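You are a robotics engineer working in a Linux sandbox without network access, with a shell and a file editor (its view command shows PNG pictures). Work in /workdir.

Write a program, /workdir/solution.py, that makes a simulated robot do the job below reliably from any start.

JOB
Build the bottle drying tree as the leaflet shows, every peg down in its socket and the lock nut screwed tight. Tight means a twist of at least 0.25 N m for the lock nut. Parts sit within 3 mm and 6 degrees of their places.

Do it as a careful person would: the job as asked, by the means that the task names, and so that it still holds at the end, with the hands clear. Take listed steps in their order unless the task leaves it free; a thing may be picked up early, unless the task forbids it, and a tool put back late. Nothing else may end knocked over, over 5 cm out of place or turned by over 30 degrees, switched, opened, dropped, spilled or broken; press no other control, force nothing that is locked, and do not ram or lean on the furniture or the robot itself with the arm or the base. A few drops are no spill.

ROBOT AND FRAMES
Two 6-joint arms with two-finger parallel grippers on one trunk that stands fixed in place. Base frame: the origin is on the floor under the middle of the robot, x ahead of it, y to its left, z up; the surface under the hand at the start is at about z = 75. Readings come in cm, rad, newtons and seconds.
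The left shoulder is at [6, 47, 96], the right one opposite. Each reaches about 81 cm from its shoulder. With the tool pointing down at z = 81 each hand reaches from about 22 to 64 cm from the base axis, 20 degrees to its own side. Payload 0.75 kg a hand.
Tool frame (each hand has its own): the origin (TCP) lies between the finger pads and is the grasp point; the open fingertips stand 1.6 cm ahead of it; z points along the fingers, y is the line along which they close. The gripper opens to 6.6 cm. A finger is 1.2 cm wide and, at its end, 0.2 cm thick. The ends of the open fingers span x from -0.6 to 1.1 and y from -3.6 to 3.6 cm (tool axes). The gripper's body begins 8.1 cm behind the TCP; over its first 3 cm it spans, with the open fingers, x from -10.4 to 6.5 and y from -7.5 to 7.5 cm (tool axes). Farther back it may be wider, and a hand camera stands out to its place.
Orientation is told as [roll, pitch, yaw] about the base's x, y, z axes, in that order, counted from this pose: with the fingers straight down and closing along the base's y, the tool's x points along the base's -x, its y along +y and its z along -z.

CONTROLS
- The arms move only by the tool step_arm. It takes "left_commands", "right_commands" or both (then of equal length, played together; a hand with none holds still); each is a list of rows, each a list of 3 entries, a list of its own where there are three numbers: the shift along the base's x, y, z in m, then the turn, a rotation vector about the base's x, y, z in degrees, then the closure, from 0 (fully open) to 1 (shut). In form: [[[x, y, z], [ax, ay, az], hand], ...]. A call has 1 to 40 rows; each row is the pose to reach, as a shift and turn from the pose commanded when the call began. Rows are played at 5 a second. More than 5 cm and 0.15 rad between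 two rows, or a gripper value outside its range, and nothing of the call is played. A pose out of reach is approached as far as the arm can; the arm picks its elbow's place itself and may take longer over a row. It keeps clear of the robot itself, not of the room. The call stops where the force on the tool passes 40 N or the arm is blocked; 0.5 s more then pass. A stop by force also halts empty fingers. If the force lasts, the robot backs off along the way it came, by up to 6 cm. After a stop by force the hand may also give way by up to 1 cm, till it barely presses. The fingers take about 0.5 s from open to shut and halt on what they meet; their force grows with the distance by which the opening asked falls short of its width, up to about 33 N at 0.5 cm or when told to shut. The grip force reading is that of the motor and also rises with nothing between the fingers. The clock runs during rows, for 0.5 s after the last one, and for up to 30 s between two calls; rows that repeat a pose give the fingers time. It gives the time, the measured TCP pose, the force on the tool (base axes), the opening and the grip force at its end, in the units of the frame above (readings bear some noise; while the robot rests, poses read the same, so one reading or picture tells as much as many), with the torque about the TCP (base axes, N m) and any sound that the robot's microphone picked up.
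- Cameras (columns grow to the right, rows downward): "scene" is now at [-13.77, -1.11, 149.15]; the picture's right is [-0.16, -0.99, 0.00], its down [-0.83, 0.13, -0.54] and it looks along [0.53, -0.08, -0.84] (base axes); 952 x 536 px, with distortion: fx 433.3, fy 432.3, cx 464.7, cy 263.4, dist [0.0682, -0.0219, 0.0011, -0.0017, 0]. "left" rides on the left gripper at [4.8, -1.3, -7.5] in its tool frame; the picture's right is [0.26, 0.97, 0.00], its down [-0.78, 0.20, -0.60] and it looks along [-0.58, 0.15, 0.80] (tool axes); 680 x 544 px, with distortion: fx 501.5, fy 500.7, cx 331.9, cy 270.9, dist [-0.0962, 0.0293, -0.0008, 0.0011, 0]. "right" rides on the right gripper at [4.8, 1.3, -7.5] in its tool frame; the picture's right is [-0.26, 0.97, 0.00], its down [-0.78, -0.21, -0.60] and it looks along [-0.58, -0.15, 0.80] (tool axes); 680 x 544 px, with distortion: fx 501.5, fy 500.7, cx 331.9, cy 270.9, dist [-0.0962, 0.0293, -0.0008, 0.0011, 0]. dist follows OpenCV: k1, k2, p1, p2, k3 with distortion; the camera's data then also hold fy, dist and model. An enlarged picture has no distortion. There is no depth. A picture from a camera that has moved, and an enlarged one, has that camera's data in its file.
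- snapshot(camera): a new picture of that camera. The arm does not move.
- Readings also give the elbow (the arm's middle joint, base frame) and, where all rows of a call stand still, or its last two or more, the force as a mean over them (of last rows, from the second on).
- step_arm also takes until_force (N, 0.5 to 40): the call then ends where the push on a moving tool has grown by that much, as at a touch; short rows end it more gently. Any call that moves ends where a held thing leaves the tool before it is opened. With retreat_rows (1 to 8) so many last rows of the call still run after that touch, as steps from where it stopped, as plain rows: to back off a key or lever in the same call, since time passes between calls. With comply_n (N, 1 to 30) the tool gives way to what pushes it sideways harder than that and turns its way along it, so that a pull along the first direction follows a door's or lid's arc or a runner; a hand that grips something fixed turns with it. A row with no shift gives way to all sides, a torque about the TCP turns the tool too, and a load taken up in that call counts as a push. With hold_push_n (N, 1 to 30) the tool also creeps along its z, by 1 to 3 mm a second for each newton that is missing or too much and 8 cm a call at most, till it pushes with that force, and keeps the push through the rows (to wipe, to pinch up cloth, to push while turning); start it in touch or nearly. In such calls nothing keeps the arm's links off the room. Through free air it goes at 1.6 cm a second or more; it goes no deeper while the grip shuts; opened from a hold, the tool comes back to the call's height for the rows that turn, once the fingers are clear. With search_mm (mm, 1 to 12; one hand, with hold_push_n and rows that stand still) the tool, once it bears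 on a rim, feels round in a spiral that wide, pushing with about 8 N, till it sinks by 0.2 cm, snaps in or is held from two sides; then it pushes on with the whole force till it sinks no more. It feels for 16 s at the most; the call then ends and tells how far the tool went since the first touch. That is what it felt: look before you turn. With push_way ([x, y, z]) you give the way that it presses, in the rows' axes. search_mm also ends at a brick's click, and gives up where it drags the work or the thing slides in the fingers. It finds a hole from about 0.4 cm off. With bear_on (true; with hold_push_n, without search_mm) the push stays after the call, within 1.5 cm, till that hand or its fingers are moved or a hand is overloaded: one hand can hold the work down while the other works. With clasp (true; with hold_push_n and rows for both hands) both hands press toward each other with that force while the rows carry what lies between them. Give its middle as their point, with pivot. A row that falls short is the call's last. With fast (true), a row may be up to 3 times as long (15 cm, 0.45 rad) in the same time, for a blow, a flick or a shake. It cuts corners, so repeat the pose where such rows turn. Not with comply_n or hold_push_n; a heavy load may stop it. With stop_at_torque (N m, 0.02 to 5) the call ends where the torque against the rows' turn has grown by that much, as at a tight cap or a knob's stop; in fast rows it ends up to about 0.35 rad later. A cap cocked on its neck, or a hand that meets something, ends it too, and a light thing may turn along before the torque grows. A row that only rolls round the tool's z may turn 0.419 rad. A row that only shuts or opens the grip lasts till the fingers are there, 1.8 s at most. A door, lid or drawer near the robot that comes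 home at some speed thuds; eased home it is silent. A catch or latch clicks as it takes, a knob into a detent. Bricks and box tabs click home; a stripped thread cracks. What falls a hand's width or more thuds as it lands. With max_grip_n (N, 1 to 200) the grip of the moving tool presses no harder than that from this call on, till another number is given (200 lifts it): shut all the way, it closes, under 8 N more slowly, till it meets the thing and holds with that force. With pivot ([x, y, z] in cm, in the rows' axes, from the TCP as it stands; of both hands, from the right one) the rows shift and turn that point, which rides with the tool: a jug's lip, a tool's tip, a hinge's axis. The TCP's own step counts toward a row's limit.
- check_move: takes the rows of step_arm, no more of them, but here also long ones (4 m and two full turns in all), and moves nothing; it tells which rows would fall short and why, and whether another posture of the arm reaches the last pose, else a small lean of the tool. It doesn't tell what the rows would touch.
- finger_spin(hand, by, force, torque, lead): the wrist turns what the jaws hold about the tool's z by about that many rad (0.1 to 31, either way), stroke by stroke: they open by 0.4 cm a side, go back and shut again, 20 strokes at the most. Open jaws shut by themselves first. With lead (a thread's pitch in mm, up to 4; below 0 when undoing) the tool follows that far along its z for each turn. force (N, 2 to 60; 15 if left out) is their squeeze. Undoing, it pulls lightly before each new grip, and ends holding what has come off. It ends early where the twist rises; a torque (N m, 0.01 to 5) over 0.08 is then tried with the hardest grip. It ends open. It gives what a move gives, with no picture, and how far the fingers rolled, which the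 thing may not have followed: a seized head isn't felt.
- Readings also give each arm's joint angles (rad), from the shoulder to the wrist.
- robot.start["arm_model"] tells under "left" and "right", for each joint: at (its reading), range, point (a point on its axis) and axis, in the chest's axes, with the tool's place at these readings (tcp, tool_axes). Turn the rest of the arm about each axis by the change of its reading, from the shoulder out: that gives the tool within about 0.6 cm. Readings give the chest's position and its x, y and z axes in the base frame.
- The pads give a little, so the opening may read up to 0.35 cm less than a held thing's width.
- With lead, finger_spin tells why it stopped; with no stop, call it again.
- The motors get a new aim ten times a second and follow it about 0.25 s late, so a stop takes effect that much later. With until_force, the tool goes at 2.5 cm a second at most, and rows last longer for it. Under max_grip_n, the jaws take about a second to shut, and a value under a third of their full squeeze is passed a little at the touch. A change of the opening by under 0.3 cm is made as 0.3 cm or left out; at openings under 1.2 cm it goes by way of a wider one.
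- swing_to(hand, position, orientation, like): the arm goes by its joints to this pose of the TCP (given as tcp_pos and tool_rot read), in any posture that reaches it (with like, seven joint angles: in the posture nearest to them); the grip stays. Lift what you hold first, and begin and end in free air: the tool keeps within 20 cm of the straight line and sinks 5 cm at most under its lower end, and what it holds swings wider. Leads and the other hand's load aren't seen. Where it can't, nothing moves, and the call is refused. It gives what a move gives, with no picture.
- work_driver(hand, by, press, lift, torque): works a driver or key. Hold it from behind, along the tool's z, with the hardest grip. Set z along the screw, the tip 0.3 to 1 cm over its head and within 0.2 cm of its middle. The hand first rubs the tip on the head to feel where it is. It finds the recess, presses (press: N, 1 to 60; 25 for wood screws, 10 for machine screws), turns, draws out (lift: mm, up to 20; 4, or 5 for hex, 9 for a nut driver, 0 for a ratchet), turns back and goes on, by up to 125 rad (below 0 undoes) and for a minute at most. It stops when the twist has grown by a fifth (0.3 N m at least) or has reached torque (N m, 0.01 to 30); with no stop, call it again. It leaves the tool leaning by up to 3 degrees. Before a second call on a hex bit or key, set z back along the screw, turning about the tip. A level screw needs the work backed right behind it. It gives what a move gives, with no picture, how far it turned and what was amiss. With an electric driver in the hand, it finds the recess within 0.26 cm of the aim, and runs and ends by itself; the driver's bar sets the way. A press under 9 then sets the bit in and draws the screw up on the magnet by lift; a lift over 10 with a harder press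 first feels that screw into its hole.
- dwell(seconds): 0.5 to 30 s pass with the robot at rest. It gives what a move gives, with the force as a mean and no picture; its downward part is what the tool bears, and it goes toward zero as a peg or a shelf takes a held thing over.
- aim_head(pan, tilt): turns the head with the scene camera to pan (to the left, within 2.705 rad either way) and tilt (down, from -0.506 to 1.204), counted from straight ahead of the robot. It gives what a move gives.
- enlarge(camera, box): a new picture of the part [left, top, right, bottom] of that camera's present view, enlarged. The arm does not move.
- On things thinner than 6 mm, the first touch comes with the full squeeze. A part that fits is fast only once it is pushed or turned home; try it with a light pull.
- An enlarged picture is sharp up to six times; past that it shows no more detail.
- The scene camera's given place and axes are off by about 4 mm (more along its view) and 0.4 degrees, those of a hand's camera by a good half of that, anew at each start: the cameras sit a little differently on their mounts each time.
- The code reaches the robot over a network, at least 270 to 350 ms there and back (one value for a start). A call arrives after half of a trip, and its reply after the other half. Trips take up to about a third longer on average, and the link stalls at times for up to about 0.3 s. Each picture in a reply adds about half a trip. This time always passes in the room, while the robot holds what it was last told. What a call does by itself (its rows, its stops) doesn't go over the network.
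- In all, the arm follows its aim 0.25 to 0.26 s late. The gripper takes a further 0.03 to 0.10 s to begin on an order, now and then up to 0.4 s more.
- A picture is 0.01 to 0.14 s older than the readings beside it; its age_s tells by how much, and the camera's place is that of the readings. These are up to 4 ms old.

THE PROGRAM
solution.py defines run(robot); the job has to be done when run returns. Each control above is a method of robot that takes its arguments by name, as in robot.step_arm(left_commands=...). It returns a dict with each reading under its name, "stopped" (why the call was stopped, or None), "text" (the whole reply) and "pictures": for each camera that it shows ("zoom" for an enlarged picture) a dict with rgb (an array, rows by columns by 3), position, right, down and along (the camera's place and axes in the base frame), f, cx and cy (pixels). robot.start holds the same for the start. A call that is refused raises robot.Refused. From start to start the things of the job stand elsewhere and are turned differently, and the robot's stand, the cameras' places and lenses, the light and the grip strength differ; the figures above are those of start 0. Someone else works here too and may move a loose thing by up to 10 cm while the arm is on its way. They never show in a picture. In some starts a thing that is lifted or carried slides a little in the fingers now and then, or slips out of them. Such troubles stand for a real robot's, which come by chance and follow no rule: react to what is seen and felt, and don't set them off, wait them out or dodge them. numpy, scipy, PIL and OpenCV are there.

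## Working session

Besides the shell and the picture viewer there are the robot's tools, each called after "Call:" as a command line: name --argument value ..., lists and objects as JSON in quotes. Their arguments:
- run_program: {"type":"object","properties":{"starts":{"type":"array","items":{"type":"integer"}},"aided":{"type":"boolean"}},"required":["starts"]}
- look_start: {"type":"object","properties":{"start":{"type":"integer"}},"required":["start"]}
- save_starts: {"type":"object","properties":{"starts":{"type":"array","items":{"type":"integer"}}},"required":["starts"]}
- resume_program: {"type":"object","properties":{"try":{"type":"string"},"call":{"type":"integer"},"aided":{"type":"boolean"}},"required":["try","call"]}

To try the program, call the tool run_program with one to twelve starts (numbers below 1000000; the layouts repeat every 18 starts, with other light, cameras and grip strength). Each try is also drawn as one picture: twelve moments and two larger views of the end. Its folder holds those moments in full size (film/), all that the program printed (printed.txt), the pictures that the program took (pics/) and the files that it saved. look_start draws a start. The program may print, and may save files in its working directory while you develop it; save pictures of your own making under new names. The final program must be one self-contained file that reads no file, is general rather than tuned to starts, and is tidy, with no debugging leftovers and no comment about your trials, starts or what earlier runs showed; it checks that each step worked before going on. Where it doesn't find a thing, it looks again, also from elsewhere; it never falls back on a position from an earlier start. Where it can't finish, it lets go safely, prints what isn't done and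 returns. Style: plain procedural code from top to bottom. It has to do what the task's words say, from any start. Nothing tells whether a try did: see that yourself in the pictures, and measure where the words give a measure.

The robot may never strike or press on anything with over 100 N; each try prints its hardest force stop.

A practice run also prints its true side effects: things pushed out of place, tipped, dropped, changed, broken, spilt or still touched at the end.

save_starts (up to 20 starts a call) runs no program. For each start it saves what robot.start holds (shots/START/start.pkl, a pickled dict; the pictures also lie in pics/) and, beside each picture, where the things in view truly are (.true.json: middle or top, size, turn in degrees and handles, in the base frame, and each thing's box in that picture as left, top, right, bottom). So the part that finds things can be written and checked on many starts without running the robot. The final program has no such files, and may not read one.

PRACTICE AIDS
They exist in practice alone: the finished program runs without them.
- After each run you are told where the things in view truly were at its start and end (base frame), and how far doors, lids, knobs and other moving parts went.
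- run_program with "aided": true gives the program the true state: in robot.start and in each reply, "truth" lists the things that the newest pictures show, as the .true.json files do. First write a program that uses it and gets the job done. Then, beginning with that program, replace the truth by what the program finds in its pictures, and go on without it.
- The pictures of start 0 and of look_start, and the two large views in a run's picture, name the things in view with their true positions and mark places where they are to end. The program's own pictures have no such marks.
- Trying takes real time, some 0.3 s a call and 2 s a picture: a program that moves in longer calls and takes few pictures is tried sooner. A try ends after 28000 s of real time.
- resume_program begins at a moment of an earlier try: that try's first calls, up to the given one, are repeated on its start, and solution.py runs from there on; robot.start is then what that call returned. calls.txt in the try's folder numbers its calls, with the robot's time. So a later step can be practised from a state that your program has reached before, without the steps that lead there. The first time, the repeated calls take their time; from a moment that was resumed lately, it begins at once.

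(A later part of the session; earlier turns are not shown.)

```bash
cd /workdir && cat src/00_head.py src/10_shapes.py src/15_arm_model.py src/18_belief.py
```

```text
"""Builds the bottle drying tree. Lengths are in cm, angles in rad, poses are 4 x 4 matrices."""
import functools
import itertools

import cv2
import numpy as np
from scipy.linalg import block_diag
from scipy.spatial import ConvexHull
from scipy.spatial.distance import cdist
from scipy.spatial.transform import Rotation

DEG = np.pi / 180
X, Y, Z = np.eye(3)


# ---------------------------------------------------------------- geometry

def unit(v):
    return np.asarray(v, float) / np.linalg.norm(v, axis=-1, keepdims=True)


def norm(v):
    return float(np.linalg.norm(v))


def rot(vector):
    return cv2.Rodrigues(np.asarray(vector, float))[0]


def rotvec(matrix):
    return Rotation.from_matrix(matrix[:3, :3]).as_rotvec()


def frame(position=(0, 0, 0), axes=np.eye(3)):
    pose = np.eye(4)
    pose[:3, :3], pose[:3, 3] = axes, position
    return pose


def spin(vector):
    return frame(axes=rot(vector))


def inv(pose):
    return frame(-pose[:3, 3] @ pose[:3, :3], pose[:3, :3].T)


def place(pose, points):
    return np.asarray(points, float) @ pose[:3, :3].T + pose[:3, 3]


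def nudge(pose, twist):
    """The pose shifted by twist[:3] and turned about its own origin by twist[3:], in base axes."""
    return frame(pose[:3, 3] + twist[:3], rot(twist[3:]) @ pose[:3, :3])


def twist_to(start, goal):
    return np.r_[goal[:3, 3] - start[:3, 3], rotvec(goal[:3, :3] @ start[:3, :3].T)]


def angle(a, b):
    return float(np.arccos(np.clip(unit(a) @ unit(b), -1, 1)))


def wrap(value, period=2 * np.pi):
    return (value + period / 2) % period - period / 2


def heading(vector):
    return float(np.arctan2(vector[1], vector[0]))


def turn_onto(a, b):
    """The least rotation that takes direction a to direction b."""
    axis = np.cross(a, b)
    return rot(axis / max(norm(axis), 1e-9) * angle(a, b))


# ---------------------------------------------------------------- the parts' shapes
# A shape holds edge samples (point, tangent and, on a tube's outline, its signed radius),
# convex solids (as planes) that hide what lies behind them, and balls to keep the hands off.

SIZE = dict(hub_r=2.0, hub_h=4.6, ring_r=1.85, ring_h=2.0, hole=1.03,
            lean=35 * DEG, mouth_out=4.0, mouth_up=2.91, socket_len=2.7, socket_r=0.95, bore_r=0.76,
            peg_r=0.6, tray_r=11.17, rim=0.4, rim_h=2.0, floor_h=0.55, collar_r=2.6, collar_h=2.0,
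            post=1.0, post_h=21.4, bevel=0.25, stud_r=0.47, stud_h=23.1,
            nut_r=2.25, nut_h=2.97, neck_r=1.67, neck_h=1.67, nut_bevel=0.3,
            rack_h=1.9, board_x=26.0, board_y=38.0, board_h=1.2)
PEG_LENGTH = {"long": 11.5, "short": 8.0}
FACES = 14


def circle(centre, axis, radius, count):
    turn = np.arange(count) * 2 * np.pi / count
    flat = np.c_[np.cos(turn), np.sin(turn), np.zeros(count)]
    return centre + radius * flat @ turn_onto(Z, axis).T


def hull(points):
    """The planes of the points' convex hull, padded to a common count."""
    planes = np.unique(ConvexHull(points).equations.round(5), axis=0)
    return planes[np.minimum(np.arange(FACES + 2), len(planes) - 1)]


def line_edges(a, b, step, radius=0.0):
    count = max(2, round(norm(np.subtract(b, a)) / step))
    share = (np.arange(count)[:, None] + 0.5) / count
    return np.c_[a + share * np.subtract(b, a), np.tile([*unit(np.subtract(b, a)), radius, step], (count, 1))]


def loop_edges(corners, step):
    return np.vstack([line_edges(a, b, step) for a, b in zip(corners, np.roll(corners, 1, 0))])


def circle_edges(centre, axis, radius, step):
    points = circle(centre, axis, radius, round(2 * np.pi * radius / step))
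    return np.c_[points, unit(np.cross(axis, points - centre)), np.tile([0, step], (len(points), 1))]


def make_shape(edges=(), solids=(), balls=()):
    return {"edges": np.vstack([np.zeros((0, 8)), *edges]),
            "solids": np.reshape(solids, (-1, FACES + 2, 4)),
            "balls": np.vstack([np.zeros((0, 4)), *balls])}


def join(*shapes):
    return {key: np.concatenate([shape[key] for shape in shapes]) for key in shapes[0]}


def moved(shape, pose):
    edges, solids, balls = (shape[key].copy() for key in ("edges", "solids", "balls"))
    edges[:, :3], edges[:, 3:6] = place(pose, edges[:, :3]), edges[:, 3:6] @ pose[:3, :3].T
    solids[..., :3] = solids[..., :3] @ pose[:3, :3].T
    solids[..., 3] -= solids[..., :3] @ pose[:3, 3]
    balls[:, :3] = place(pose, balls[:, :3])
    return {"edges": edges, "solids": solids, "balls": balls}


def tube(low, high, radius, step=0.25, ends=(True, True)):
    """An upright cylinder between two heights."""
    edges = [line_edges(low * Z, high * Z, step, side * radius) for side in (-1, 1)]
    edges += [circle_edges(z * Z, Z, radius, step) for z, shown in zip((low, high), ends) if shown]
    solid = hull(np.vstack([circle(z * Z, Z, radius, FACES) for z in (low, high)]))
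    ball = min(radius, 0.6, (high - low) / 2)
    heights = np.linspace(low + ball, high - ball, max(2, round((high - low) / 0.7)))
    rings = [circle(z * Z, Z, radius - ball, max(1, round(8 * (radius - ball)))) for z in heights]
    return make_shape(edges, [solid], [np.c_[ring, np.full(len(ring), ball)] for ring in rings])


def square(half, z):
    return np.array([[half, half, z], [-half, half, z], [-half, -half, z], [half, -half, z]])


def sleeve(radius, height):
    """A spacer ring or a hub's body; the origin is in the middle of its underside."""
    holes = [loop_edges(square(SIZE["hole"], z), 0.15) for z in (0.05, height - 0.03)]
    bow = np.linspace(-1, 1, 6) * np.arccos(SIZE["hole"] / radius)
    wall = np.array([[radius * np.cos(turn), radius * np.sin(turn), z] for turn in bow for z in (0.08, height - 0.03)])
    walls = [hull(place(spin(Z * turn * DEG), wall)) for turn in (0, 90, 180, 270)]
    return join(dict(tube(0.08, height - 0.03, radius), solids=np.array(walls)), make_shape(holes))


def socket_pose(colour, index):
    """A socket's mouth on its hub, with z pointing out of it."""
    turn = spin(Z * (index * 90 + (45 if colour == "green" else 0)) * DEG)
    return turn @ frame([SIZE["mouth_out"], 0, SIZE["mouth_up"]], rot(Y * SIZE["lean"]))


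def hub_shape(colour):
    socket = join(tube(-SIZE["socket_len"], 0, SIZE["socket_r"], 0.2),
                  make_shape([circle_edges(0 * Z, Z, SIZE["bore_r"], 0.15)]))
    return join(sleeve(SIZE["hub_r"], SIZE["hub_h"]), *[moved(socket, socket_pose(colour, i)) for i in range(4)])


def ring_shape():
    return sleeve(SIZE["ring_r"], SIZE["ring_h"])


def peg_shape(length):
    """A peg; the origin is in the middle of its lower end."""
    return tube(0.1, length - 0.1, SIZE["peg_r"], 0.25)


def nut_shape():
    top, neck, radius, bevel = (SIZE[key] for key in ("nut_h", "neck_h", "nut_r", "nut_bevel"))
    return join(tube(0, neck, SIZE["neck_r"], ends=(True, False)), tube(neck, top - bevel, radius),
                make_shape([circle_edges(top * Z, Z, radius - bevel, 0.25)]))


def base_shape():
    """The tray with its square post; the origin is in the middle of its underside."""
    radius, rim, half, top, bevel = (SIZE[key] for key in ("tray_r", "rim_h", "post", "post_h", "bevel"))
    foot, shoulder, crown = square(half, SIZE["collar_h"]), square(half, top), square(half - bevel, top + bevel)
    edges = [circle_edges(z * Z, Z, r, 0.7) for z, r in ((0.13, radius), (rim, radius), (rim, radius - SIZE["rim"]))]
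    edges += [line_edges(a, b, 0.35) for a, b in zip(foot, shoulder)]
    edges += [loop_edges(foot, 0.25), loop_edges(shoulder, 0.15)]
    wall = np.c_[circle((rim - 0.4) * Z, Z, radius - 0.3, 90), np.full(90, 0.4)]
    post = np.c_[np.linspace(SIZE["collar_h"] * Z, (top - 1) * Z, 24), np.full(24, 1.4 * half)]
    floor = hull(np.vstack([circle(z * Z, Z, radius, FACES) for z in (0, SIZE["floor_h"])]))
    return join(make_shape(edges, [floor, hull(np.vstack([foot, shoulder, crown]))], [wall, post]),
                tube(SIZE["floor_h"], SIZE["collar_h"] - 0.28, SIZE["collar_r"], 0.3),
                tube(top + bevel, SIZE["stud_h"], SIZE["stud_r"], 0.2, (False, True)))


def box_corners(xs, ys, zs):
    return np.array([[x, y, z] for x in xs for y in ys for z in zs], float)


def slab(half_x, half_y, low, high, step):
    """A box about the z axis, with balls along its upper edges."""
    loops = [square(1.0, z) * [half_x, half_y, 1] for z in (low, high)]
    ball = min((high - low) / 2, 0.6)
    rim = loop_edges(square(1.0, high - ball) * [half_x - ball, half_y - ball, 1], 1.2)[:, :3]
    return make_shape([loop_edges(loop, step) for loop in loops], [hull(np.vstack(loops))], [np.c_[rim, np.full(len(rim), ball)]])


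def rack_holes(kind):
    return [np.array([x, y, 0]) for x in ((-2.75, 2.75) if kind == "long" else (0,)) for y in (-6.6, -2.2, 2.2, 6.6)]


def rack_shape(kind):
    return slab(4.35 if kind == "long" else 1.55, 8.5, 0, SIZE["rack_h"], 0.5)


def leaflet_shape():
    """The sheet, leaning back; the origin is in the middle of its foot."""
    grid = np.array([[x, y, -0.8, 0.8] for x in np.linspace(-14.5, 14.5, 15) for y in np.linspace(-20.5, 20.5, 21)])
    sheet = join(slab(14.85, 21, -0.3, 0, 1.2), make_shape(balls=[grid]))
    return moved(sheet, spin(-Y * 61 * DEG) @ frame([14.85, 0, 0]))


def gripper_blocks(hand, width):
    """The corners of the gripper's convex blocks in its tool frame; the fingers come first."""
    blocks = []
    for side in (-1, 1):
        tip = box_corners((-0.6, 0.6), side * (width / 2 + np.array([0, 0.2])), [1.6])
        heel = box_corners((-3.0, 2.7), side * (width / 2 + np.array([0.5, 2.6])), [-4.9, -7.5])
        blocks.append(np.vstack([tip, heel]))
    lens = 1.3 * SIDE[hand]
    return blocks + [box_corners((-3.0, 2.7), (-7.5, 7.5), (-7.4, -10.5)),
                     box_corners((-4.3, 1.8), (-2.5, 2.5), (-8.1, -22)),
                     box_corners((-11.8, -4), (-2.2, 2.2), (-9, -13.8)),
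                     box_corners((2.7, 5.9), (lens - 1, lens + 1), (-6.7, -8.9))]



# ---------------------------------------------------------------- the arms' model

SIDE = {"left": -1, "right": 1}
UPPER, BEND, FORE, HAND = 30.585, 0.196, 30.0, 19.98
LOWEST = np.array([-2.9, -1.7, 0.48, -2.95, 0.28, -2.95])
HIGHEST = np.array([2.9, 1.17, 2.75, 2.95, 2.1, 2.95])
TOOL_DOWN = np.diag([-1.0, 1.0, -1.0])


def shoulder(hand):
    return np.array([6.0, -47.0 * SIDE[hand], 96.0])


def links(hand, joints):
    """The tool's pose, and each joint's axis and a point on it."""
    swing = rot(Z * SIDE[hand] * joints[0])
    fore = swing @ rot(Y * (joints[1] + joints[2]))
    rolled = fore @ rot(Z * SIDE[hand] * joints[3])
    axes = rolled @ rot(Y * joints[4]) @ rot(Z * SIDE[hand] * joints[5])
    elbow = shoulder(hand) + UPPER * (swing @ rot(Y * (joints[1] + BEND)))[:, 2]
    wrist = elbow + FORE * fore[:, 2]
    ways = [SIDE[hand] * Z, swing[:, 1], swing[:, 1], SIDE[hand] * fore[:, 2], rolled[:, 1], SIDE[hand] * axes[:, 2]]
    return frame(wrist + HAND * axes[:, 2], axes), np.array(ways), np.array([shoulder(hand)] * 2 + [elbow] + [wrist] * 3)


def forward(hand, joints):
    return links(hand, joints)[0]


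def backward(hand, pose):
    """The joint angles for a tool pose, with the elbow up and the wrist bent forward."""
    wrist = pose[:3, 3] - HAND * pose[:3, 2] - shoulder(hand)
    bend = np.arccos(np.clip((wrist @ wrist - UPPER ** 2 - FORE ** 2) / (2 * UPPER * FORE), -1, 1))
    lift = np.arctan2(norm(wrist[:2]), wrist[2]) - np.arctan2(FORE * np.sin(bend), UPPER + FORE * np.cos(bend))
    rest = (rot(Z * heading(wrist)) @ rot(Y * (lift + bend))).T @ pose[:3, :3]
    return np.array([SIDE[hand] * heading(wrist), lift - BEND, bend + BEND, SIDE[hand] * heading(rest[:, 2]),
                     np.arccos(np.clip(rest[2, 2], -1, 1)), SIDE[hand] * np.arctan2(rest[2, 1], -rest[2, 0])])


def tool_axes(azimuth, tilt):
    """The fingers point down, lifted by tilt toward the azimuth, and close level; the camera is below."""
    return rot(Z * azimuth) @ rot(Y * (np.pi - tilt))


def weight_torques(hand, joints):
    """How hard the arm's own weight turns each joint, in N m."""
    tool, ways, points = links(hand, joints)
    masses = np.array([0.8, 0.6, 1.0])
    middles = np.array([(points[1] + points[2]) / 2, (points[2] + points[3]) / 2, points[3] + 9 * tool[:3, 2]])
    return np.array([0.0981 * masses[first:] @ np.cross(middles[first:] - point, -Z) @ way
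                     for first, way, point in zip((0, 0, 1, 2, 2, 2), ways, points)])


def give(hand, joints, force, point):
    """How far each joint yields to a force, in N, at a point of the tool."""
    tool, ways, points = links(hand, joints)
    return np.array([6, 3.9, 2, 6, 7, 20]) * (np.cross(ways, place(tool, point) - points) @ force) / 1e5


def friction_lag(hand, joints, ways):
    """How far each joint's aim has to lie from the joint to keep it going this way (+1 or -1)."""
    torques = weight_torques(hand, joints)
    sag = -torques * [0, 3.4, 1.7, 5, 6, 0]
    drag = np.array([2.3, 7.8, 7.8, 1.8, 2.6, 2.0]) + np.abs(torques) * [0, 1.6, 0, 0, 0, 0]
    return (sag + ways * drag) / 1000


# ---------------------------------------------------------------- what is believed
# One Kalman filter holds the arms' joint errors, the cameras' mounts and the poses of all things.
# An item has six numbers in it: a shift and a turn from its anchor, which rides on its parent.

def doubt(shift, turn, pivot=np.eye(4)):
    """A pose's covariance from its errors along (cm) and about (degrees) the axes of a frame on it."""
    axes = pivot[:3, :3]
    both = np.block([[axes, np.cross(pivot[:3, 3], axes.T).T], [0 * axes, axes]])
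    return both @ np.diag(np.r_[np.ones(3) * shift, np.ones(3) * turn * DEG] ** 2) @ both.T


def new_slot(job, cov):
    count = len(job["mean"])
    job["mean"], job["cov"] = np.r_[job["mean"], np.zeros(6)], block_diag(job["cov"], cov)
    return slice(count, count + 6)


def clear_slot(job, slot, cov):
    job["mean"][slot], job["cov"][slot], job["cov"][:, slot] = 0, 0, 0
    job["cov"][slot, slot] = cov


def new_item(job, parent, anchor, cov, **fields):
    return dict(fields, parent=parent, anchor=anchor, slot=new_slot(job, cov))


def attach(job, item, parent, pose, cov):
    """Starts the item anew at this pose, riding on the parent."""
    item.update(parent=parent, anchor=inv(pose_of(job, parent)) @ pose)
    clear_slot(job, item["slot"], cov)


def loosen(job, item, cov):
    job["cov"][item["slot"], item["slot"]] += cov


def joint_error(job, arm):
    return job["mean"][arm["offset"]] + job["mean"][arm["wobble"]]


def joints_of(job, arm):
    return arm["read"] + joint_error(job, arm)


def pose_of(job, item):
    if item is None:
        return np.eye(4)
    if "hand" in item:
        return forward(item["hand"], joints_of(job, item))
    twist = job["mean"][item["slot"]]
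    return pose_of(job, item["parent"]) @ item["anchor"] @ frame(twist[:3], rot(twist[3:]))


def screws(job, item):
    """How the item moves (at the base's origin, and its turn) with each of the filter's numbers."""
    if item is None:
        return np.zeros((6, len(job["mean"])))
    if "hand" in item:
        motion = screws(job, None)
        _, ways, points = links(item["hand"], joints_of(job, item))
        motion[:, item["offset"]] = motion[:, item["wobble"]] = np.c_[np.cross(points, ways), ways].T
        return motion
    motion = screws(job, item["parent"])
    ways = (pose_of(job, item["parent"]) @ item["anchor"])[:3, :3].T
    motion[:, item["slot"]] = np.block([[ways, 0 * ways], [np.cross(pose_of(job, item)[:3, 3], ways), ways]]).T
    return motion


def scatter(job, item, other, point):
    """The error to expect, along each base axis, between two items at a point."""
    motion = screws(job, item) - screws(job, other)
    motion = motion[:3] + np.cross(motion[3:].T, point).T
    return np.sqrt(np.diag(motion @ job["cov"] @ motion.T))
```

```bash
cd /workdir && cat src/30_motion.py src/35_planning.py src/40_steps.py
```

```text
# ---------------------------------------------------------------- moving the arms
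# Joint angles are the true ones unless they are called "read" or "aim".

WOBBLE = np.diag(np.array([0.001, 0.0015, 0.0015, 0.002, 0.002, 0.002]) ** 2)
OPENING = 6.6


class Trouble(Exception):
    """A step has not worked."""


def check(condition, trouble):
    if not condition:
        raise Trouble(trouble)


def read_pose(reply, hand):
    return frame(reply[hand + "_tcp_pos"], Rotation.from_euler("xyz", reply[hand + "_tool_rot"]).as_matrix() @ TOOL_DOWN)


def take_in(job, reply):
    for hand, arm in job["arms"].items():
        read = backward(hand, read_pose(reply, hand))
        if np.abs(read - arm["read"]).max() > 0.05:
            clear_slot(job, arm["wobble"], WOBBLE)
        else:
            job["cov"][arm["wobble"], arm["wobble"]] += np.diag(np.minimum(np.abs(read - arm["read"]), 0.0005) ** 2)
        arm.update(read=read, width=reply[hand + "_grip_width"])
    job["reply"] = reply
    return reply


def new_job(robot):
    job = {"robot": robot, "mean": np.zeros(0), "cov": np.zeros((0, 0)), "all": [], "things": [], "arms": {}, "cameras": {},
           "tight": False}
    for hand in SIDE:
        arm = job["arms"][hand] = {
            "hand": hand, "read": np.zeros(6), "aim": None, "ways": np.ones(6), "lag": np.zeros((2, 6)), "closure": 0.0,
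            "calibrated": False,
            "offset": new_slot(job, np.diag((np.array([1, 1, 1, 3, 3, 3]) * DEG) ** 2)), "wobble": new_slot(job, WOBBLE)}
        mount = inv(read_pose(robot.start, hand)) @ told_pose(robot.start["pictures"][hand])
        job["cameras"][hand] = new_item(job, arm, mount, doubt(0.15, 0.25))
    job["cameras"]["scene"] = new_item(job, None, np.eye(4), doubt([0.35, 0.35, 0.6], 0.4))
    take_in(job, robot.start)
    new_things(job)
    return job


def look(job, name, around=None, radius=0.0):
    """A view of that camera; given a point, an enlarged one that reaches by the radius round it."""
    camera = job["cameras"][name]
    if around is None:
        return make_view(job, camera, job["robot"].snapshot(camera=name)["pictures"][name])
    whole = job["overview"]
    follow(job, [whole])
    pixel, depth = project(whole, around)
    size = np.array(whole["rgb"].shape[1::-1])
    half = size / 2 * np.clip(2 * radius * whole["focal"][1] / depth[0] / size[1], 1 / 6, 1)
    middle = np.clip(pixel[0], half, size - half)
    box = [int(value) for value in (*(middle - half), *(middle + half))]
    return make_view(job, camera, job["robot"].enlarge(camera=name, box=box)["pictures"]["zoom"])


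def aim_head(job, pan, tilt):
    take_in(job, job["robot"].aim_head(pan=pan, tilt=tilt))
    picture, camera = job["robot"].snapshot(camera="scene")["pictures"]["scene"], job["cameras"]["scene"]
    camera["anchor"] = told_pose(picture)
    job["overview"] = make_view(job, camera, picture)


def aim_for(job, arm, joints, ways):
    learnt = np.where(ways > 0, arm["lag"][0], arm["lag"][1])
    return joints - joint_error(job, arm) + friction_lag(arm["hand"], joints, ways) + learnt


def swing(job, arm, joints):
    """Goes through free air by the robot's own planning, after which the arm's aim is known."""
    arm["ways"] = np.where(joints > joints_of(job, arm), 1.0, -1.0)
    aim = aim_for(job, arm, joints, arm["ways"])
    pose = forward(arm["hand"], aim)
    take_in(job, job["robot"].swing_to(
        hand=arm["hand"], position=pose[:3, 3].tolist(), like=np.insert(aim, 2, 0).tolist(),
        orientation=Rotation.from_matrix(pose[:3, :3] @ TOOL_DOWN).as_euler("xyz").tolist()))
    arm["aim"] = aim


def play(job, arm, aims, **options):
    """Plays joint aims as rows, with more rows between those that lie too far apart."""
    hand, rows = arm["hand"], []
    for start, end in zip([arm["aim"], *aims], aims):
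        step = twist_to(forward(hand, start), forward(hand, end))
        count = int(max(norm(step[:3]) / 4.4, norm(step[3:]) / 0.135)) + 1
        rows += list(np.linspace(start, end, count + 1)[1:])
    for batch in np.array_split(rows, (len(rows) - 1) // 40 + 1):
        twists = [twist_to(forward(hand, arm["aim"]), forward(hand, aim)) for aim in batch]
        commands = [[(twist[:3] / 100).tolist(), (twist[3:] / DEG).tolist(), arm["closure"]] for twist in twists]
        reply = take_in(job, job["robot"].step_arm(**{hand + "_commands": commands}, **options))
        arm["aim"] = batch[-1]
        if reply["stopped"]:
            arm["aim"] = arm["read"].copy()
            raise Trouble(f"the {hand} arm was stopped: {reply['stopped']}")


def glide(job, arm, path, free=True, rest=1, **options):
    """Follows joint angles, one set a row, leading each joint by its friction. In free air it learns that lead."""
    aims, last, moving = [], joints_of(job, arm), np.zeros(6, bool)
    for joints in path:
        going = np.abs(joints - last) > 0.0012
        arm["ways"] = np.where(going, np.sign(joints - last), arm["ways"])
        last, moving = np.where(going, joints, last), moving | going
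        aims.append(np.where(moving, aim_for(job, arm, joints, arm["ways"]), arm["aim"]))
    play(job, arm, aims + aims[-1:] * rest, **options)
    if free:
        miss = np.clip(path[-1] - joints_of(job, arm), -0.01, 0.01) * moving
        arm["lag"] += 0.7 * miss * [arm["ways"] > 0, arm["ways"] < 0]


def line(job, arm, goal, pace=0.6, start=None):
    """The joint angles along a straight way to a pose, pace cm a row."""
    start = pose_of(job, arm) if start is None else start
    twist = twist_to(start, goal)
    count = int(max(norm(twist[:3]), 25 * norm(twist[3:])) / pace) + 1
    return [backward(arm["hand"], nudge(start, twist * (i + 1) / count)) for i in range(count)]


def go(job, arm, goal, pace=0.6, **options):
    glide(job, arm, line(job, arm, goal, pace), **options)


def bear(job, arm, poses, forces, point, **options):
    """Follows tool poses, one a row, while a point of the tool exerts a force (N, along the base's axes)."""
    path = [backward(arm["hand"], pose) for pose in poses]
    forces = np.broadcast_to(forces, (len(path), 3))
    glide(job, arm, [joints + give(arm["hand"], joints, force, point) for joints, force in zip(path, forces)], False, **options)


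def settle(job, arm, goal, within=0.1, point=(0, 0, 0), tries=6):
    """Corrects the arm till a point of the tool is that near to where the goal has it; gives the miss."""
    for attempt in range(tries + 1):
        pose = pose_of(job, arm)
        miss = max(norm(place(pose, point) - place(goal, point)), 8 * norm(twist_to(pose, goal)[3:]))
        if miss < within or attempt == tries:
            return miss
        glide(job, arm, line(job, arm, goal, 1.0))


def set_grip(job, arm, width, **options):
    arm["closure"] = float(np.clip(1 - width / OPENING, 0, 1))
    play(job, arm, [arm["aim"]] * 2, **options)


# ---------------------------------------------------------------- planning

PAD = np.array([0, 0, 0.7])


def other_arm(job, arm):
    return job["arms"]["left" if arm["hand"] == "right" else "right"]


def surroundings(job, arm, but=()):
    """What this arm has to keep off, and what it carries (in its tool frame), as balls."""
    balls, load, tool = [], [np.zeros((0, 4))], inv(pose_of(job, arm))
    for thing in job["things"]:
        if rides_on(thing, arm):
            load.append(moved(thing["shape"], tool @ pose_of(job, thing))["balls"][::3])
        elif not any(thing is other for other in but):
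            balls.append(moved(thing["shape"], pose_of(job, thing))["balls"])
    other = other_arm(job, arm)
    pose, _, points = links(other["hand"], joints_of(job, other))
    knobs = [(0, y, -8.5) for y in (-5, 0, 5)] + [(-9, 0, -11.5), (3.5, 0, -8), (0, 0, -3), (-1, 0, -14)]
    knobs = np.vstack([place(pose, knobs), np.linspace(points[2], points[3], 7)])
    balls.append(np.c_[knobs, np.full(len(knobs), 4.0)])
    return {"hand": arm["hand"], "balls": np.vstack(balls), "load": np.vstack(load), "board": pose_of(job, job["board"])}


def floor_under(room, points):
    """The height of what lies under points: the board, the table, unknown things far out, or the robot's stand."""
    local = np.abs(place(inv(room["board"]), points))
    out = np.maximum(local[:, 0] - SIZE["board_x"], local[:, 1] - SIZE["board_y"])
    floor = room["board"][2, 3] - SIZE["board_h"] * (out > 0.4) + np.clip(1.3 * (local[:, 1] - SIZE["board_y"] - 14), 0, 24)
    return np.where(points[:, 0] < 17, np.maximum(floor, 90), floor)


@functools.cache
def gripper_body(hand, width):
    blocks = gripper_blocks(hand, width)
    return np.vstack(blocks), np.array([hull(block) for block in blocks])


def clearance(room, pose, width, loaded=False):
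    """The least gap between the gripper at this pose, and perhaps its load, and the surroundings."""
    corners, solids = gripper_body(room["hand"], round(width, 1))
    corners, balls = place(pose, corners), room["balls"]
    gaps = [np.min(corners[:, 2] - floor_under(room, corners)), 6.0]
    local = place(inv(pose), balls[:, :3])
    near = np.all(np.abs(local - [-3, 0, -5]) < [14, 13, 21], axis=1)
    if near.any():
        reach = (solids[..., :3] @ local[near].T + solids[..., 3:]).max(1)
        gaps.append(np.min(reach - balls[near, 3]))
    if loaded and len(room["load"]):
        load = place(pose, room["load"][:, :3])
        gaps.append(np.min(load[:, 2] - room["load"][:, 3] - floor_under(room, load)))
        if near.any():
            gaps.append(np.min(cdist(load, balls[near, :3]) - balls[near, 3] - room["load"][:, 3:]))
    return float(min(gaps))


def ease(hand, pose):
    """How far, in rad, the arm at this pose is from the nearest of its limits."""
    joints = backward(hand, pose)
    wrist = pose[:3, 3] - HAND * pose[:3, 2] - shoulder(hand)
    short = min(UPPER + FORE - norm(wrist), norm(wrist[:2]) - 14, 0)
    return float(min(np.min(joints - LOWEST), np.min(HIGHEST - joints))) + short / 10


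def merit(room, pose, width, needed=0.25):
    """Rates a pose by its reach and clearance: 0 where both are ample, below -10 where it can't be taken."""
    reach = ease(room["hand"], pose)
    if reach < 0:
        return -20 + 10 * reach
    gap = clearance(room, pose, width) - needed
    return -20 + gap if gap < 0 else -2 * np.exp(-reach / 0.12) - 2 * np.exp(-gap / 0.4)


def arc(start, goal, first, last, count):
    """Joint angles from start to goal, easing in and out, with the shoulder drawn up on the way."""
    t = np.linspace(0, 1, count + 1)[1:, None]
    lift = 3 * t * (1 - t) * ((1 - t) * first + t * last)
    return start + (3 - 2 * t) * t * t * (goal - start) - lift * np.eye(6)[1]


def way_out(room, pose, width):
    """Joint angles along the shortest straight way from a tight place into the open."""
    least, back = clearance(room, pose, width, True), -pose[:3, 2]
    home = unit((shoulder(room["hand"]) - pose[:3, 3]) * [1, 1, 0])
    ways = [(min(least, 3), [pose])]
    for way in (back, Z, home, back + Z, back + home, Z + home):
        poses, gap = [pose], least
        while gap < 3 and len(poses) < 10:
            poses = poses + [frame(1.3 * unit(way)) @ poses[-1]]
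            gap = clearance(room, poses[-1], width, True)
            if gap < least - 0.15 or ease(room["hand"], poses[-1]) < -0.05:
                break
            ways.append((min(gap, 3) - 0.03 * len(poses), poses))
    return [backward(room["hand"], step) for step in max(ways, key=lambda way: way[0])[1]]


def route(room, begin, goal, width):
    """Joint angles along the lowest arc that is clear, leaving and entering tight places straight; None if there is none."""
    hand = room["hand"]
    leave, enter = (way_out(room, pose, width) for pose in (begin, goal))
    start, end = leave[-1], enter[-1]
    wanted = min(2.5, *(clearance(room, forward(hand, joints), width, True) - 0.1 for joints in (start, end)))
    best, chosen = min(wanted, 0.6), None
    for lifts in sorted(itertools.product((0, 0.12, 0.3, 0.55, 0.9), repeat=2), key=sum):
        poses = [forward(hand, joints) for joints in (start, *arc(start, end, *lifts, 10))]
        steps = [twist_to(a, b) for a, b in zip(poses, poses[1:])]
        count = int(10 * max(max(norm(step[:3]) / 3.6, norm(step[3:]) / 0.12) for step in steps)) + 3
        path = arc(start, end, *lifts, 2 * count)
        gap = min(clearance(room, forward(hand, joints), width, True) for joints in path)
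        if gap >= best and path[:, 1].min() > LOWEST[1]:
            best, chosen = gap, [*leave[1:], *path[1::2], *enter[::-1]]
            if gap >= wanted:
                break
    return chosen


def rest_pose(hand):
    return frame([28, -56 * SIDE[hand], 108], tool_axes(-0.4 * SIDE[hand], 0))


def travel(job, arm, goal, may_ask=True):
    """Takes the tool to a pose by a clear way; if need be, the other arm makes room first."""
    check(ease(arm["hand"], goal) > -0.1, f"a pose is out of the {arm['hand']} arm's reach")
    other, room = other_arm(job, arm), surroundings(job, arm)
    begin, path = pose_of(job, arm), None
    for stops in ([], [frame(18 * Z) @ begin], [rest_pose(arm["hand"])], [frame(10 * Z) @ begin, frame(10 * Z) @ goal]):
        if path is None and all(ease(arm["hand"], stop) > 0 for stop in stops):
            legs = [route(room, a, b, arm["width"]) for a, b in zip([begin, *stops], [*stops, goal])]
            path = sum(legs, []) if all(legs) else None
    crowded = norm(pose_of(job, other)[:3, 3] - goal[:3, 3]) < 12
    if may_ask and (path is None or crowded):
        travel(job, other, rest_pose(other["hand"]), False)
        return travel(job, arm, goal, False)
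    check(path is not None, f"there is no clear way for the {arm['hand']} arm")
    glide(job, arm, path)


# ---------------------------------------------------------------- looking

def observe(job, names, needed=(), around=None, radius=7.0, enough=0.58):
    """Takes a picture with each camera and fits all parts to them; the scene camera enlarges round a point.

    Tells whether the pictures agree with the belief, and show the needed things."""
    views = [look(job, name, around if name == "scene" else None, radius) for name in names]
    parts = [thing for thing in job["things"] if is_part(thing)]
    held = [[part] for part in parts if "hand" in part["parent"]]
    groups = [[part for part in parts if "hand" not in part["parent"]], *held]
    result = None
    for wanted in (0.74, 0.68, enough):
        result = fit(job, views, groups, result and result["mean"])
        if agreement(parts) > max(wanted, enough) and result["surprise"] < 80 and all(one["match"] > 0.5 for one in needed):
            adopt(job, result)
            return True
    return False


def gaze(job, arm, point, azimuth, tilt, distance):
    """The tool pose that puts a point into the open part of the hand camera's view."""
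    axes = tool_axes(azimuth, tilt)
    lens = job["cameras"][arm["hand"]]["anchor"][:3, 3]
    return frame(point - axes @ (lens + distance * unit([-0.5, -0.1 * SIDE[arm["hand"]], 0.86])), axes)


def watch(job, arm, point, distance=26, slant=30):
    """Sets a hand where its camera has the point in view, at about that tilt of the tool in degrees."""
    room, toward = surroundings(job, arm), heading(point - shoulder(arm["hand"]))
    goals = [(merit(room, pose, OPENING, 2.5) - abs(turn) / 100 - abs(tilt - slant) / 100 - extra / 10, tilt, turn, extra, pose)
             for tilt in range(-10, 46, 10) for turn in (-25, 0, 25) for extra in (0, 6)
             for pose in [gaze(job, arm, point, toward + turn * DEG, tilt * DEG, distance + extra)]]
    if max(goals)[0] > -10 and norm(twist_to(pose_of(job, arm), max(goals)[-1])) > 2:
        travel(job, arm, max(goals)[-1], False)
    if arm["closure"] and held_by(job, arm) is None:
        set_grip(job, arm, OPENING)


def held_by(job, arm):
    return next((thing for thing in job["things"] if thing["parent"] is arm), None)


def rest(job):
    for hand, arm in job["arms"].items():
        if norm(twist_to(pose_of(job, arm), rest_pose(hand))) > 2:
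            travel(job, arm, rest_pose(hand))


def hunt(job, with_hands=True):
    """Looks for all lost things: over the whole board, then closer, then with the hands' cameras."""
    board = pose_of(job, job["board"])
    find_lost(job, [look(job, "scene", place(board, [-7, y, z]), 23) for y, z in ((-27, 3), (0, 6), (25, 3))], 0.6)
    if missing(job):
        find_lost(job, [look(job, "scene", place(board, [x, y, 2]), 13) for x in (-19, 0) for y in (-34, -12, 12, 34)], 0.55)
    for y, x in itertools.product((-26, -8, 8, 26), (-17, 0)):
        if missing(job) and with_hands:
            arm = job["arms"]["left" if y > 0 else "right"]
            rest(job)
            watch(job, arm, place(board, [x, y, 0]), 34, -10)
            find_lost(job, [look(job, arm["hand"])], 0.55)


def survey(job):
    """Clears the view and finds the board with the things on it."""
    for hand, arm in job["arms"].items():
        swing(job, arm, backward(hand, rest_pose(hand)))
    for pan, tilt in ((-0.1, 0.8), (0.1, 0.7), (-0.3, 0.7), (0, 0.95)):
        aim_head(job, pan, tilt)
        find_at_patches(job, [job["overview"]], [job["base"]], 0.4)
        if not job["base"]["lost"]:
            find_board(job)
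            hunt(job, False)
            break
    check(not job["base"]["lost"], "the base is not found")


def calibrate(job, arm):
    """Learns the arm's joint errors from three views of the base in different postures."""
    point = pose_of(job, job["base"])[:3, 3] + 9 * Z
    toward, views = heading(point - shoulder(arm["hand"])), 0
    for turn, tilt in ((0, 15), (-28, 25), (28, 25), (0, 35), (-14, 10), (14, 10)):
        goal = gaze(job, arm, point, toward + turn * DEG, tilt * DEG, 36)
        if views < 3 and merit(surroundings(job, arm), goal, OPENING, 3) > -10:
            travel(job, arm, goal)
            loosen(job, job["base"], doubt(0, [0, 0, 3]))
            views += observe(job, [arm["hand"]], [job["base"]], enough=0.66)
    travel(job, arm, rest_pose(arm["hand"]))
    check(views >= 2, f"the {arm['hand']} camera does not find the base")
    arm["calibrated"] = True
```

```bash
cd /workdir && cat src/50_handling.py src/70_nut.py src/80_run.py
```

```text
# ---------------------------------------------------------------- taking and letting go

WIDTH = {"ring": 3.7, "red": 4.0, "green": 4.0, "long": 1.2, "short": 1.2, "nut": 4.5, "base": 0.95}
FULL_GRIP = 200


def grip_at(height, azimuth, tilt):
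    """The tool's pose in a part's frame, with the pads on the part's axis."""
    return frame(height * Z, tool_axes(azimuth, tilt)) @ frame(-PAD)


def grip_of(job, arm, part):
    return inv(pose_of(job, part)) @ pose_of(job, arm)


def origin_in_tool(job, arm, part):
    return inv(grip_of(job, arm, part))[:3, 3]


def grips(arm, part):
    return abs(arm["width"] + 0.15 - WIDTH[part["kind"]]) < 0.45


def height_over(job, part, mouth):
    return place(inv(mouth), pose_of(job, part)[:3, 3])[2]


def jostle(job, thing, shift=0.2, turn=2.0):
    """Allows for the thing, or what it rides on, having been shifted and turned a little on the board."""
    while thing["parent"] is not job["board"]:
        thing = thing["parent"]
    loosen(job, thing, doubt([shift, shift, 0.01], [0.05, 0.05, turn]))


def approach(job, arm, thing, grip, opening, cameras):
    """Looks at the thing from close by and brings the open fingers round it."""
    set_grip(job, arm, opening)
    travel(job, arm, pose_of(job, thing) @ grip @ frame(-5.5 * Z))
    jostle(job, thing)
    if not observe(job, cameras, [thing]):
        mislay(job, thing)
        raise Trouble(f"the {NAME[thing['kind']]} is not where it was")
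    for back, within in ((2.5, 0.2), (0, 0.12)):
        goal = pose_of(job, thing) @ grip @ frame(-back * Z)
        go(job, arm, goal)
        settle(job, arm, goal, within, PAD, 3)


def shut_on(job, arm, part):
    """Shuts the fingers, which centre the part between them; it then rides on the hand."""
    set_grip(job, arm, 0)
    check(grips(arm, part), f"the fingers have missed the {NAME[part['kind']]}")
    pads, tool = grip_of(job, arm, part) @ frame(PAD), pose_of(job, arm)
    axis, point = pads[2, :3], place(inv(pads), pads[2, 3] * Z)
    centring = frame(point * [1, 0, 1], turn_onto(axis, axis * [1, 0, 1])) @ frame(-point)
    attach(job, part, arm, tool @ frame(PAD) @ centring @ inv(pads), doubt([0.15, 0.04, 0.15], [1.5, 3, 1.5], pads))
    loosen(job, part, doubt(0, [0, 0, 4]))


def pick(job, arm, part, grip, opening):
    approach(job, arm, part, grip, opening, [arm["hand"]])
    part["haunts"] = [haunt(job, part["parent"], pose_of(job, part))]
    shut_on(job, arm, part)
    part["taken at"] = pose_of(job, arm)
    go(job, arm, frame(3.5 * Z) @ part["taken at"], free=False)
    check(grips(arm, part), f"the {NAME[part['kind']]} has slipped out of the fingers")


def put_back(job, arm):
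    """Sets a held part down where it was taken."""
    part = held_by(job, arm)
    travel(job, arm, frame(3.5 * Z) @ part["taken at"])
    go(job, arm, frame(0.1 * Z) @ part["taken at"], 0.3, free=False)
    set_grip(job, arm, min(WIDTH[part["kind"]] + 2, OPENING))
    set_lost(job, part, True)
    go(job, arm, pose_of(job, arm) @ frame(-5 * Z))


def look_at_held(job, arm, part, cameras=("left", "right")):
    """Finds how the part sits in the fingers, in which it may have slid."""
    check(grips(arm, part), f"the {NAME[part['kind']]} has slipped out of the fingers")
    for slack in (1, 5):
        loosen(job, part, slack ** 2 * doubt([0.1, 0.02, 0.1], [0.5, 2, 0.5], grip_of(job, arm, part) @ frame(PAD)))
        if observe(job, cameras, [part], pose_of(job, part)[:3, 3]):
            return
    raise Trouble(f"the {NAME[part['kind']]} is not seen at its place")


def hover(job, arm, part, pose):
    goal = pose @ grip_of(job, arm, part)
    go(job, arm, goal, 0.4)
    settle(job, arm, goal, 0.1, origin_in_tool(job, arm, part), 3)


def press(job, arm, part, poses, forces):
    """Leads the held part through poses, pressing it down with these forces."""
    grip = grip_of(job, arm, part)
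    bear(job, arm, [pose @ grip for pose in poses], -np.outer(forces, Z), origin_in_tool(job, arm, part))


# ---------------------------------------------------------------- rings and hubs

GRIP_HEIGHT = {"ring": 1.4, "red": 3.7, "green": 3.7}
THICKNESS = {"ring": SIZE["ring_h"], "red": SIZE["hub_h"], "green": SIZE["hub_h"]}


def stack_top(job):
    return SIZE["collar_h"] + sum(THICKNESS.get(thing["kind"], 0) for thing in job["all"] if thing["placed"])


def on_post(job, height, yaw=0.0):
    return pose_of(job, job["base"]) @ frame(height * Z, rot(Z * yaw))


def way_down(job, room, kind, grip):
    """The best of a part's four turns on the post: a rating, the turn, and how low the hand can guide the part."""
    ways, toward = [], heading(on_post(job, 0)[:3, 3] - shoulder(room["hand"]))
    for yaw in np.arange(4) * 90 * DEG:
        low, rating = SIZE["stud_h"] + 1.2, 0.0
        for height in np.linspace(low, stack_top(job) + 0.15, 14):
            tool = on_post(job, height, yaw) @ grip
            reach = ease(room["hand"], tool)
            if reach < 0.02 or clearance(room, tool, WIDTH[kind] + 1.2) < 0.45:
                break
            low, rating = height, min(rating, -2 * np.exp(-reach / 0.12))
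        fall, askew = low - stack_top(job), abs(wrap(heading(tool[:3, 2]) - toward))
        ways.append((rating - 0.2 * fall - 0.5 * max(0, fall - 4) - askew - 20 * (low > SIZE["post_h"] - 2), yaw, low))
    return max(ways)


def plan_sleeve(job, arm, kind):
    """Chooses a part of the kind and the grip on it."""
    room, plans = surroundings(job, arm), []
    azimuths = np.arange(45 if kind == "red" else 0, 360, 10 if kind == "ring" else 90)
    for azimuth, tilt in itertools.product(azimuths * DEG, np.arange(25, 61, 5) * DEG):
        grip, down = grip_at(GRIP_HEIGHT[kind], azimuth, tilt), None
        for part in job["things"]:
            if part["kind"] == kind and not part["placed"]:
                rating = min(merit(room, pose_of(job, part) @ grip @ frame(-back * Z), OPENING) for back in (0, 5.5))
                if rating > -10:
                    down = down or way_down(job, room, kind, grip)
                    plans.append((rating + down[0] - abs(tilt - 0.7), len(plans), part, grip))
    check(plans and max(plans)[0] > -20, f"no {NAME[kind]} is found within reach")
    return max(plans)[2:]


def show_ring(job, arm, ring):
    """Holds the ring so that the head's camera looks through its square hole, to learn its turn in the fingers."""
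    room, grip, eye, goals = surroundings(job, arm), grip_of(job, arm, ring), job["overview"]["pose"][:3, 3], []
    hole = place(inv(grip), square(SIZE["hole"], SIZE["ring_h"]))
    for x, y, yaw, aside in itertools.product((30, 36), (-26, -18), np.arange(0, 360, 15) * DEG, (0.35, 0.45, 0.55)):
        point = np.array([x, y, BOARD_TOP + 19])
        tool = frame(point, turn_onto(Z, unit(eye - point) * (1 - aside) + Z * aside) @ rot(Z * yaw)) @ grip
        if not hidden(hole, place(inv(tool), eye), gripper_body(arm["hand"], WIDTH["ring"])[1][2:]).any():
            wrist = backward(arm["hand"], tool)[3:]
            goals.append((merit(room, tool, WIDTH["ring"], 3) - 0.3 * (abs(wrist[0]) + abs(wrist[2])) - aside, len(goals), tool))
    if goals and max(goals)[0] > -10:
        travel(job, arm, max(goals)[2])
        look_at_held(job, arm, ring, ["right", "scene"])


def slip_on(job, arm, part, yaw):
    """Presses the part over the post's bevel, in a light grip in which it can shift to fit; tells whether it is on."""
    crown = on_post(job, SIZE["post_h"], yaw)
    hover(job, arm, part, frame(0.7 * Z) @ crown)
    press(job, arm, part, [frame(height * Z) @ crown for height in (0.3, 0.1, 0)], (0, 0, 2))
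    set_grip(job, arm, 0, max_grip_n=7)
    press(job, arm, part, [crown] * 8, range(3, 11))
    set_grip(job, arm, 0, max_grip_n=FULL_GRIP)
    height = height_over(job, part, crown)
    if height < -0.4:
        press(job, arm, part, [frame((height - depth) * Z) @ crown for depth in (0, 0.3, 0.6, 0.9)], [5] * 4)
    return height_over(job, part, crown) < min(height - 0.5, -0.9)


def put_sleeve(job, kind):
    arm, base = job["arms"]["right"], job["base"]
    watch(job, job["arms"]["left"], on_post(job, SIZE["stud_h"])[:3, 3])
    if held_by(job, arm) is None:
        pick(job, arm, *plan_sleeve(job, arm, kind), OPENING)
    part = held_by(job, arm)
    if kind == "ring":
        show_ring(job, arm, part)
    rating, yaw, low = way_down(job, surroundings(job, arm), kind, grip_of(job, arm, part))
    part["haunts"].append(haunt(job, base, on_post(job, stack_top(job), yaw), True))
    for _ in range(2 if rating > -20 else 0):
        travel(job, arm, on_post(job, SIZE["stud_h"] + 1.2, yaw) @ grip_of(job, arm, part))
        jostle(job, base, 0.1, 1)
        look_at_held(job, arm, part)
        if slip_on(job, arm, part, yaw):
            return lower_sleeve(job, arm, part, yaw, low)
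        go(job, arm, on_post(job, SIZE["stud_h"] + 1.2, yaw) @ grip_of(job, arm, part), free=False)
    put_back(job, arm)
    raise Trouble(f"the {NAME[kind]} does not go over the post")


def lower_sleeve(job, arm, part, yaw, low):
    """Guides the part down the post as far as the hand can go, lets go and looks whether it is on the stack."""
    try:
        if low < height_over(job, part, on_post(job, 0)):
            go(job, arm, on_post(job, low, yaw) @ grip_of(job, arm, part), free=False)
    finally:
        set_grip(job, arm, WIDTH[part["kind"]] + 1.2)
        part["haunts"].append(haunt(job, job["base"], on_post(job, height_over(job, part, on_post(job, 0)), yaw)))
        attach(job, part, job["base"], on_post(job, stack_top(job), yaw), doubt([0.03, 0.03, 0.1], [0.3, 0.3, 1.5]))
        go(job, arm, pose_of(job, arm) @ frame(-6 * Z))
        watch(job, arm, pose_of(job, part)[:3, 3])
        jostle(job, part, 0.3, 3)
        part["placed"] = observe(job, ["right", "left", "scene"], [part], pose_of(job, part)[:3, 3], 12)
        set_lost(job, part, not part["placed"])
    check(part["placed"], f"the {NAME[part['kind']]} is not down on the stack")


# ---------------------------------------------------------------- the lock nut
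# The hand swings round the stud, so that its fingers turn the nut about the stud's axis.

NUT_GRIP, NUT_OPENING, NUT_TWIST = 2.35, 5.7, 0.5


def nut_tool(job, height, azimuth, tilt):
    """The tool's pose on the nut at this height on the stud; the azimuth counts from the robot's x."""
    return frame(on_post(job, height)[:3, 3]) @ grip_at(NUT_GRIP, azimuth, tilt)


def stroke_range(job, room, height, tilt):
    """The azimuths between which the hand can swing round the stud, first the one from which it tightens."""
    ends = [heading(on_post(job, 0)[:3, 3] - shoulder(room["hand"]))] * 2
    for side, step in enumerate((5 * DEG, -5 * DEG)):
        for _ in range(12):
            tool = nut_tool(job, height, ends[side] + step, tilt)
            reach = min(ease(room["hand"], pose) for pose in (tool, frame(2 * Z) @ tool, tool @ frame(-5 * Z)))
            if reach < 0.1 or clearance(room, tool, NUT_OPENING) < 0.4:
                break
            ends[side] += step
    return ends


def plan_nut(job, nut):
    """Chooses the arm and the grip with which the nut is set on the stud and given its first turn."""
    plans = []
    for arm, tilt in itertools.product(job["arms"].values(), np.arange(10, 61, 5) * DEG):
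        room, pose = surroundings(job, arm), pose_of(job, nut)
        first, last = stroke_range(job, room, SIZE["stud_h"] - 0.3, tilt)
        for azimuth in np.arange(0, 360, 15) * DEG:
            grip = grip_at(NUT_GRIP, azimuth, tilt)
            rating = min(merit(room, pose @ grip @ frame(-back * Z), OPENING) for back in (0, 5.5))
            plans.append((rating + 2 * (first - last) - abs(tilt - 0.7) - 20 * (first - last < 0.5), len(plans), arm, nut, grip))
    check(max(plans)[0] > -10, "the lock nut is out of reach")
    return max(plans)[2:]


def on_stud(job, nut, depth):
    """Whether the nut sits square on the stud, and at least that far down from its tip."""
    pose = inv(on_post(job, SIZE["stud_h"])) @ pose_of(job, nut)
    return norm(pose[:2, 3]) < 0.2 and pose[2, 3] < -depth and angle(pose[:3, 2], Z) < 5 * DEG


def put_nut(job):
    nut, tip = job["nut"], SIZE["stud_h"]
    check(not nut["lost"], "the lock nut is not found")
    if "hand" not in nut["parent"]:
        rest(job)
        pick(job, *plan_nut(job, nut), OPENING)
    arm = nut["parent"]
    grip = grip_of(job, arm, nut)
    first, last = stroke_range(job, surroundings(job, arm), tip - 0.3, angle(grip[:3, 2], -Z))
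    yaw = first - heading(-grip[:3, 0]) - heading(on_post(job, 0)[:3, 0])
    nut["haunts"].append(haunt(job, job["base"], on_post(job, tip - 0.25), True))
    for _ in range(3):
        travel(job, arm, on_post(job, tip + 1.5, yaw) @ grip_of(job, arm, nut))
        watch(job, other_arm(job, arm), on_post(job, tip)[:3, 3], 30)
        for height in (0.5, 0.3):
            look_at_held(job, arm, nut)
            hover(job, arm, nut, on_post(job, tip + height, yaw))
        press(job, arm, nut, [on_post(job, tip, yaw)] * 6, range(1, 7))
        yaws = np.linspace(yaw, yaw - first + last, 26)
        press(job, arm, nut, [on_post(job, tip - 0.1, turn) for turn in yaws], [4] * len(yaws))
        jostle(job, job["base"])
        look_at_held(job, arm, nut)
        if on_stud(job, nut, 0.12):
            height = height_over(job, nut, on_post(job, 0))
            press(job, arm, nut, [on_post(job, height, yaws[-1])] * 2, [0, 0])
            set_grip(job, arm, NUT_OPENING)
            attach(job, nut, job["base"], on_post(job, height), doubt([0.05, 0.05, 0.2], [2, 2, 0.1]))
            nut["placed"] = True
            return go(job, arm, pose_of(job, arm) @ frame(-5 * Z))
        go(job, arm, on_post(job, tip + 1.5, yaws[-1]) @ grip_of(job, arm, nut), free=False)
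    raise Trouble("the lock nut does not take on its thread")


def plan_strokes(job):
    """The arm and the tilt that give the longest strokes on the nut, all the way down."""
    plans = []
    for arm, tilt in itertools.product(job["arms"].values(), np.arange(10, 66, 5) * DEG):
        room = surroundings(job, arm, [job["nut"]])
        spans = [np.subtract(*stroke_range(job, room, height, tilt)) for height in (stack_top(job), SIZE["stud_h"])]
        plans.append((min(spans) - 0.5 * abs(tilt - 0.7), len(plans), arm, tilt))
    check(max(plans)[0] > 0, "the lock nut is out of reach")
    return max(plans)[2:]


def stroke(job, arm, height, azimuths, tilt):
    """Turns the nut through the azimuths; tells whether the twist has risen to that of a tight nut."""
    set_grip(job, arm, 0)
    check(grips(arm, job["nut"]), "the fingers have missed the lock nut")
    push = -2 * Z * (height > SIZE["stud_h"] - 0.45)
    try:
        bear(job, arm, [nut_tool(job, height, azimuth, tilt) for azimuth in azimuths], push, PAD, stop_at_torque=NUT_TWIST)
    except Trouble:
        if "torque" not in job["reply"]["stopped"]:
            raise
    risen = bool(job["reply"]["stopped"]) or job["reply"][arm["hand"] + "_moment"][2] > NUT_TWIST + 0.3
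    set_grip(job, arm, NUT_OPENING)
    return risen


def tighten_nut(job):
    nut, rises = job["nut"], 0
    rest(job)
    arm, tilt = plan_strokes(job)
    watch(job, other_arm(job, arm), on_post(job, SIZE["stud_h"])[:3, 3], 32)
    set_grip(job, arm, NUT_OPENING)
    for count in range(50):
        height = height_over(job, nut, on_post(job, 0))
        first, last = stroke_range(job, surroundings(job, arm, [nut]), height, tilt)
        if count == 0:
            travel(job, arm, nut_tool(job, height, first, tilt) @ frame(-4 * Z))
            go(job, arm, nut_tool(job, height, first, tilt))
        else:
            back = np.linspace(heading(pose_of(job, arm)[:3, 2]), first, 16)
            glide(job, arm, [backward(arm["hand"], nut_tool(job, height, azimuth, tilt)) for azimuth in back])
        loosen(job, nut, doubt([0.02, 0.02, 0.1], [0.5, 0.5, 0.1]))
        jostle(job, nut, 0.2, 4)
        check(observe(job, ["left", "right"], [nut]) and on_stud(job, nut, 0.1), "the lock nut is not seen on the stud")
        height = height_over(job, nut, on_post(job, 0))
        gap = height - stack_top(job)
        if rises >= 2 and gap < 0.15:
            job["tight"] = True
            return go(job, arm, pose_of(job, arm) @ frame(-5 * Z))
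        settle(job, arm, nut_tool(job, height, first, tilt), 0.15, PAD, 2)
        azimuths = np.linspace(first, last, int((first - last) / (1.5 * DEG if gap < 0.15 else 4.5 * DEG)) + 2)
        rises = rises + 1 if stroke(job, arm, height, azimuths, tilt) else 0
    raise Trouble("the lock nut does not get tight")


# ---------------------------------------------------------------- the whole job

ORDER = ["ring", "red", *["long"] * 4, "ring", "green", *["long"] * 4, "ring", "red", *["short"] * 4, "nut"]


def progress(job):
    return sum(thing["placed"] for thing in job["all"])


def free_hands(job):
    """Opens each hand that holds no loose part."""
    for arm in job["arms"].values():
        part = held_by(job, arm)
        if part is not None and not grips(arm, part):
            set_lost(job, part, True)
        if arm["closure"] == 1:
            width = 0 if held_by(job, arm) is not None else min(arm["width"] + 1.4, OPENING)
            set_grip(job, arm, width, max_grip_n=FULL_GRIP)


def regain(job):
    """Clears the view and finds all things that stand on the board anew."""
    free_hands(job)
    rest(job)
    for thing in job["things"]:
        if thing["parent"] is job["board"] and is_needed(job, thing):
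            mislay(job, thing)
    hunt(job)


def next_step(job, after_trouble):
    if job["board"]["lost"]:
        survey(job)
    elif after_trouble:
        regain(job)
    check(not job["base"]["lost"], "the base is not found")
    for arm in job["arms"].values():
        if not arm["calibrated"]:
            calibrate(job, arm)
    if missing(job) and progress(job) == 0 and not after_trouble:
        hunt(job)
    kind = ORDER[progress(job)] if progress(job) < len(ORDER) else None
    if kind in THICKNESS:
        put_sleeve(job, kind)
    elif kind in PEG_LENGTH:
        put_peg(job, kind)
    elif kind == "nut":
        put_nut(job)
    else:
        tighten_nut(job)


def leave(job):
    """Sets down what is held and takes the hands away."""
    free_hands(job)
    for arm in job["arms"].values():
        if held_by(job, arm) is not None:
            put_back(job, arm)
    rest(job)


def run(robot):
    job, troubles, after_trouble = new_job(robot), [], False
    while not job["tight"] and troubles.count(progress(job)) < 5:
        try:
            next_step(job, after_trouble)
            after_trouble = False
        except (Trouble, robot.Refused) as trouble:
            print(f"Step {progress(job) + 1}: {trouble}.")
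            troubles.append(progress(job))
            after_trouble = True
    try:
        leave(job)
    except (Trouble, robot.Refused) as trouble:
        print(f"The hands are not clear: {trouble}.")
    left_out = [NAME[kind] for kind in ORDER[progress(job):]]
    if left_out:
        print("Not fitted: " + ", ".join(left_out) + ".")
    print("The tree is built and its lock nut is tight." if job["tight"] else "The lock nut is not tight.")
```

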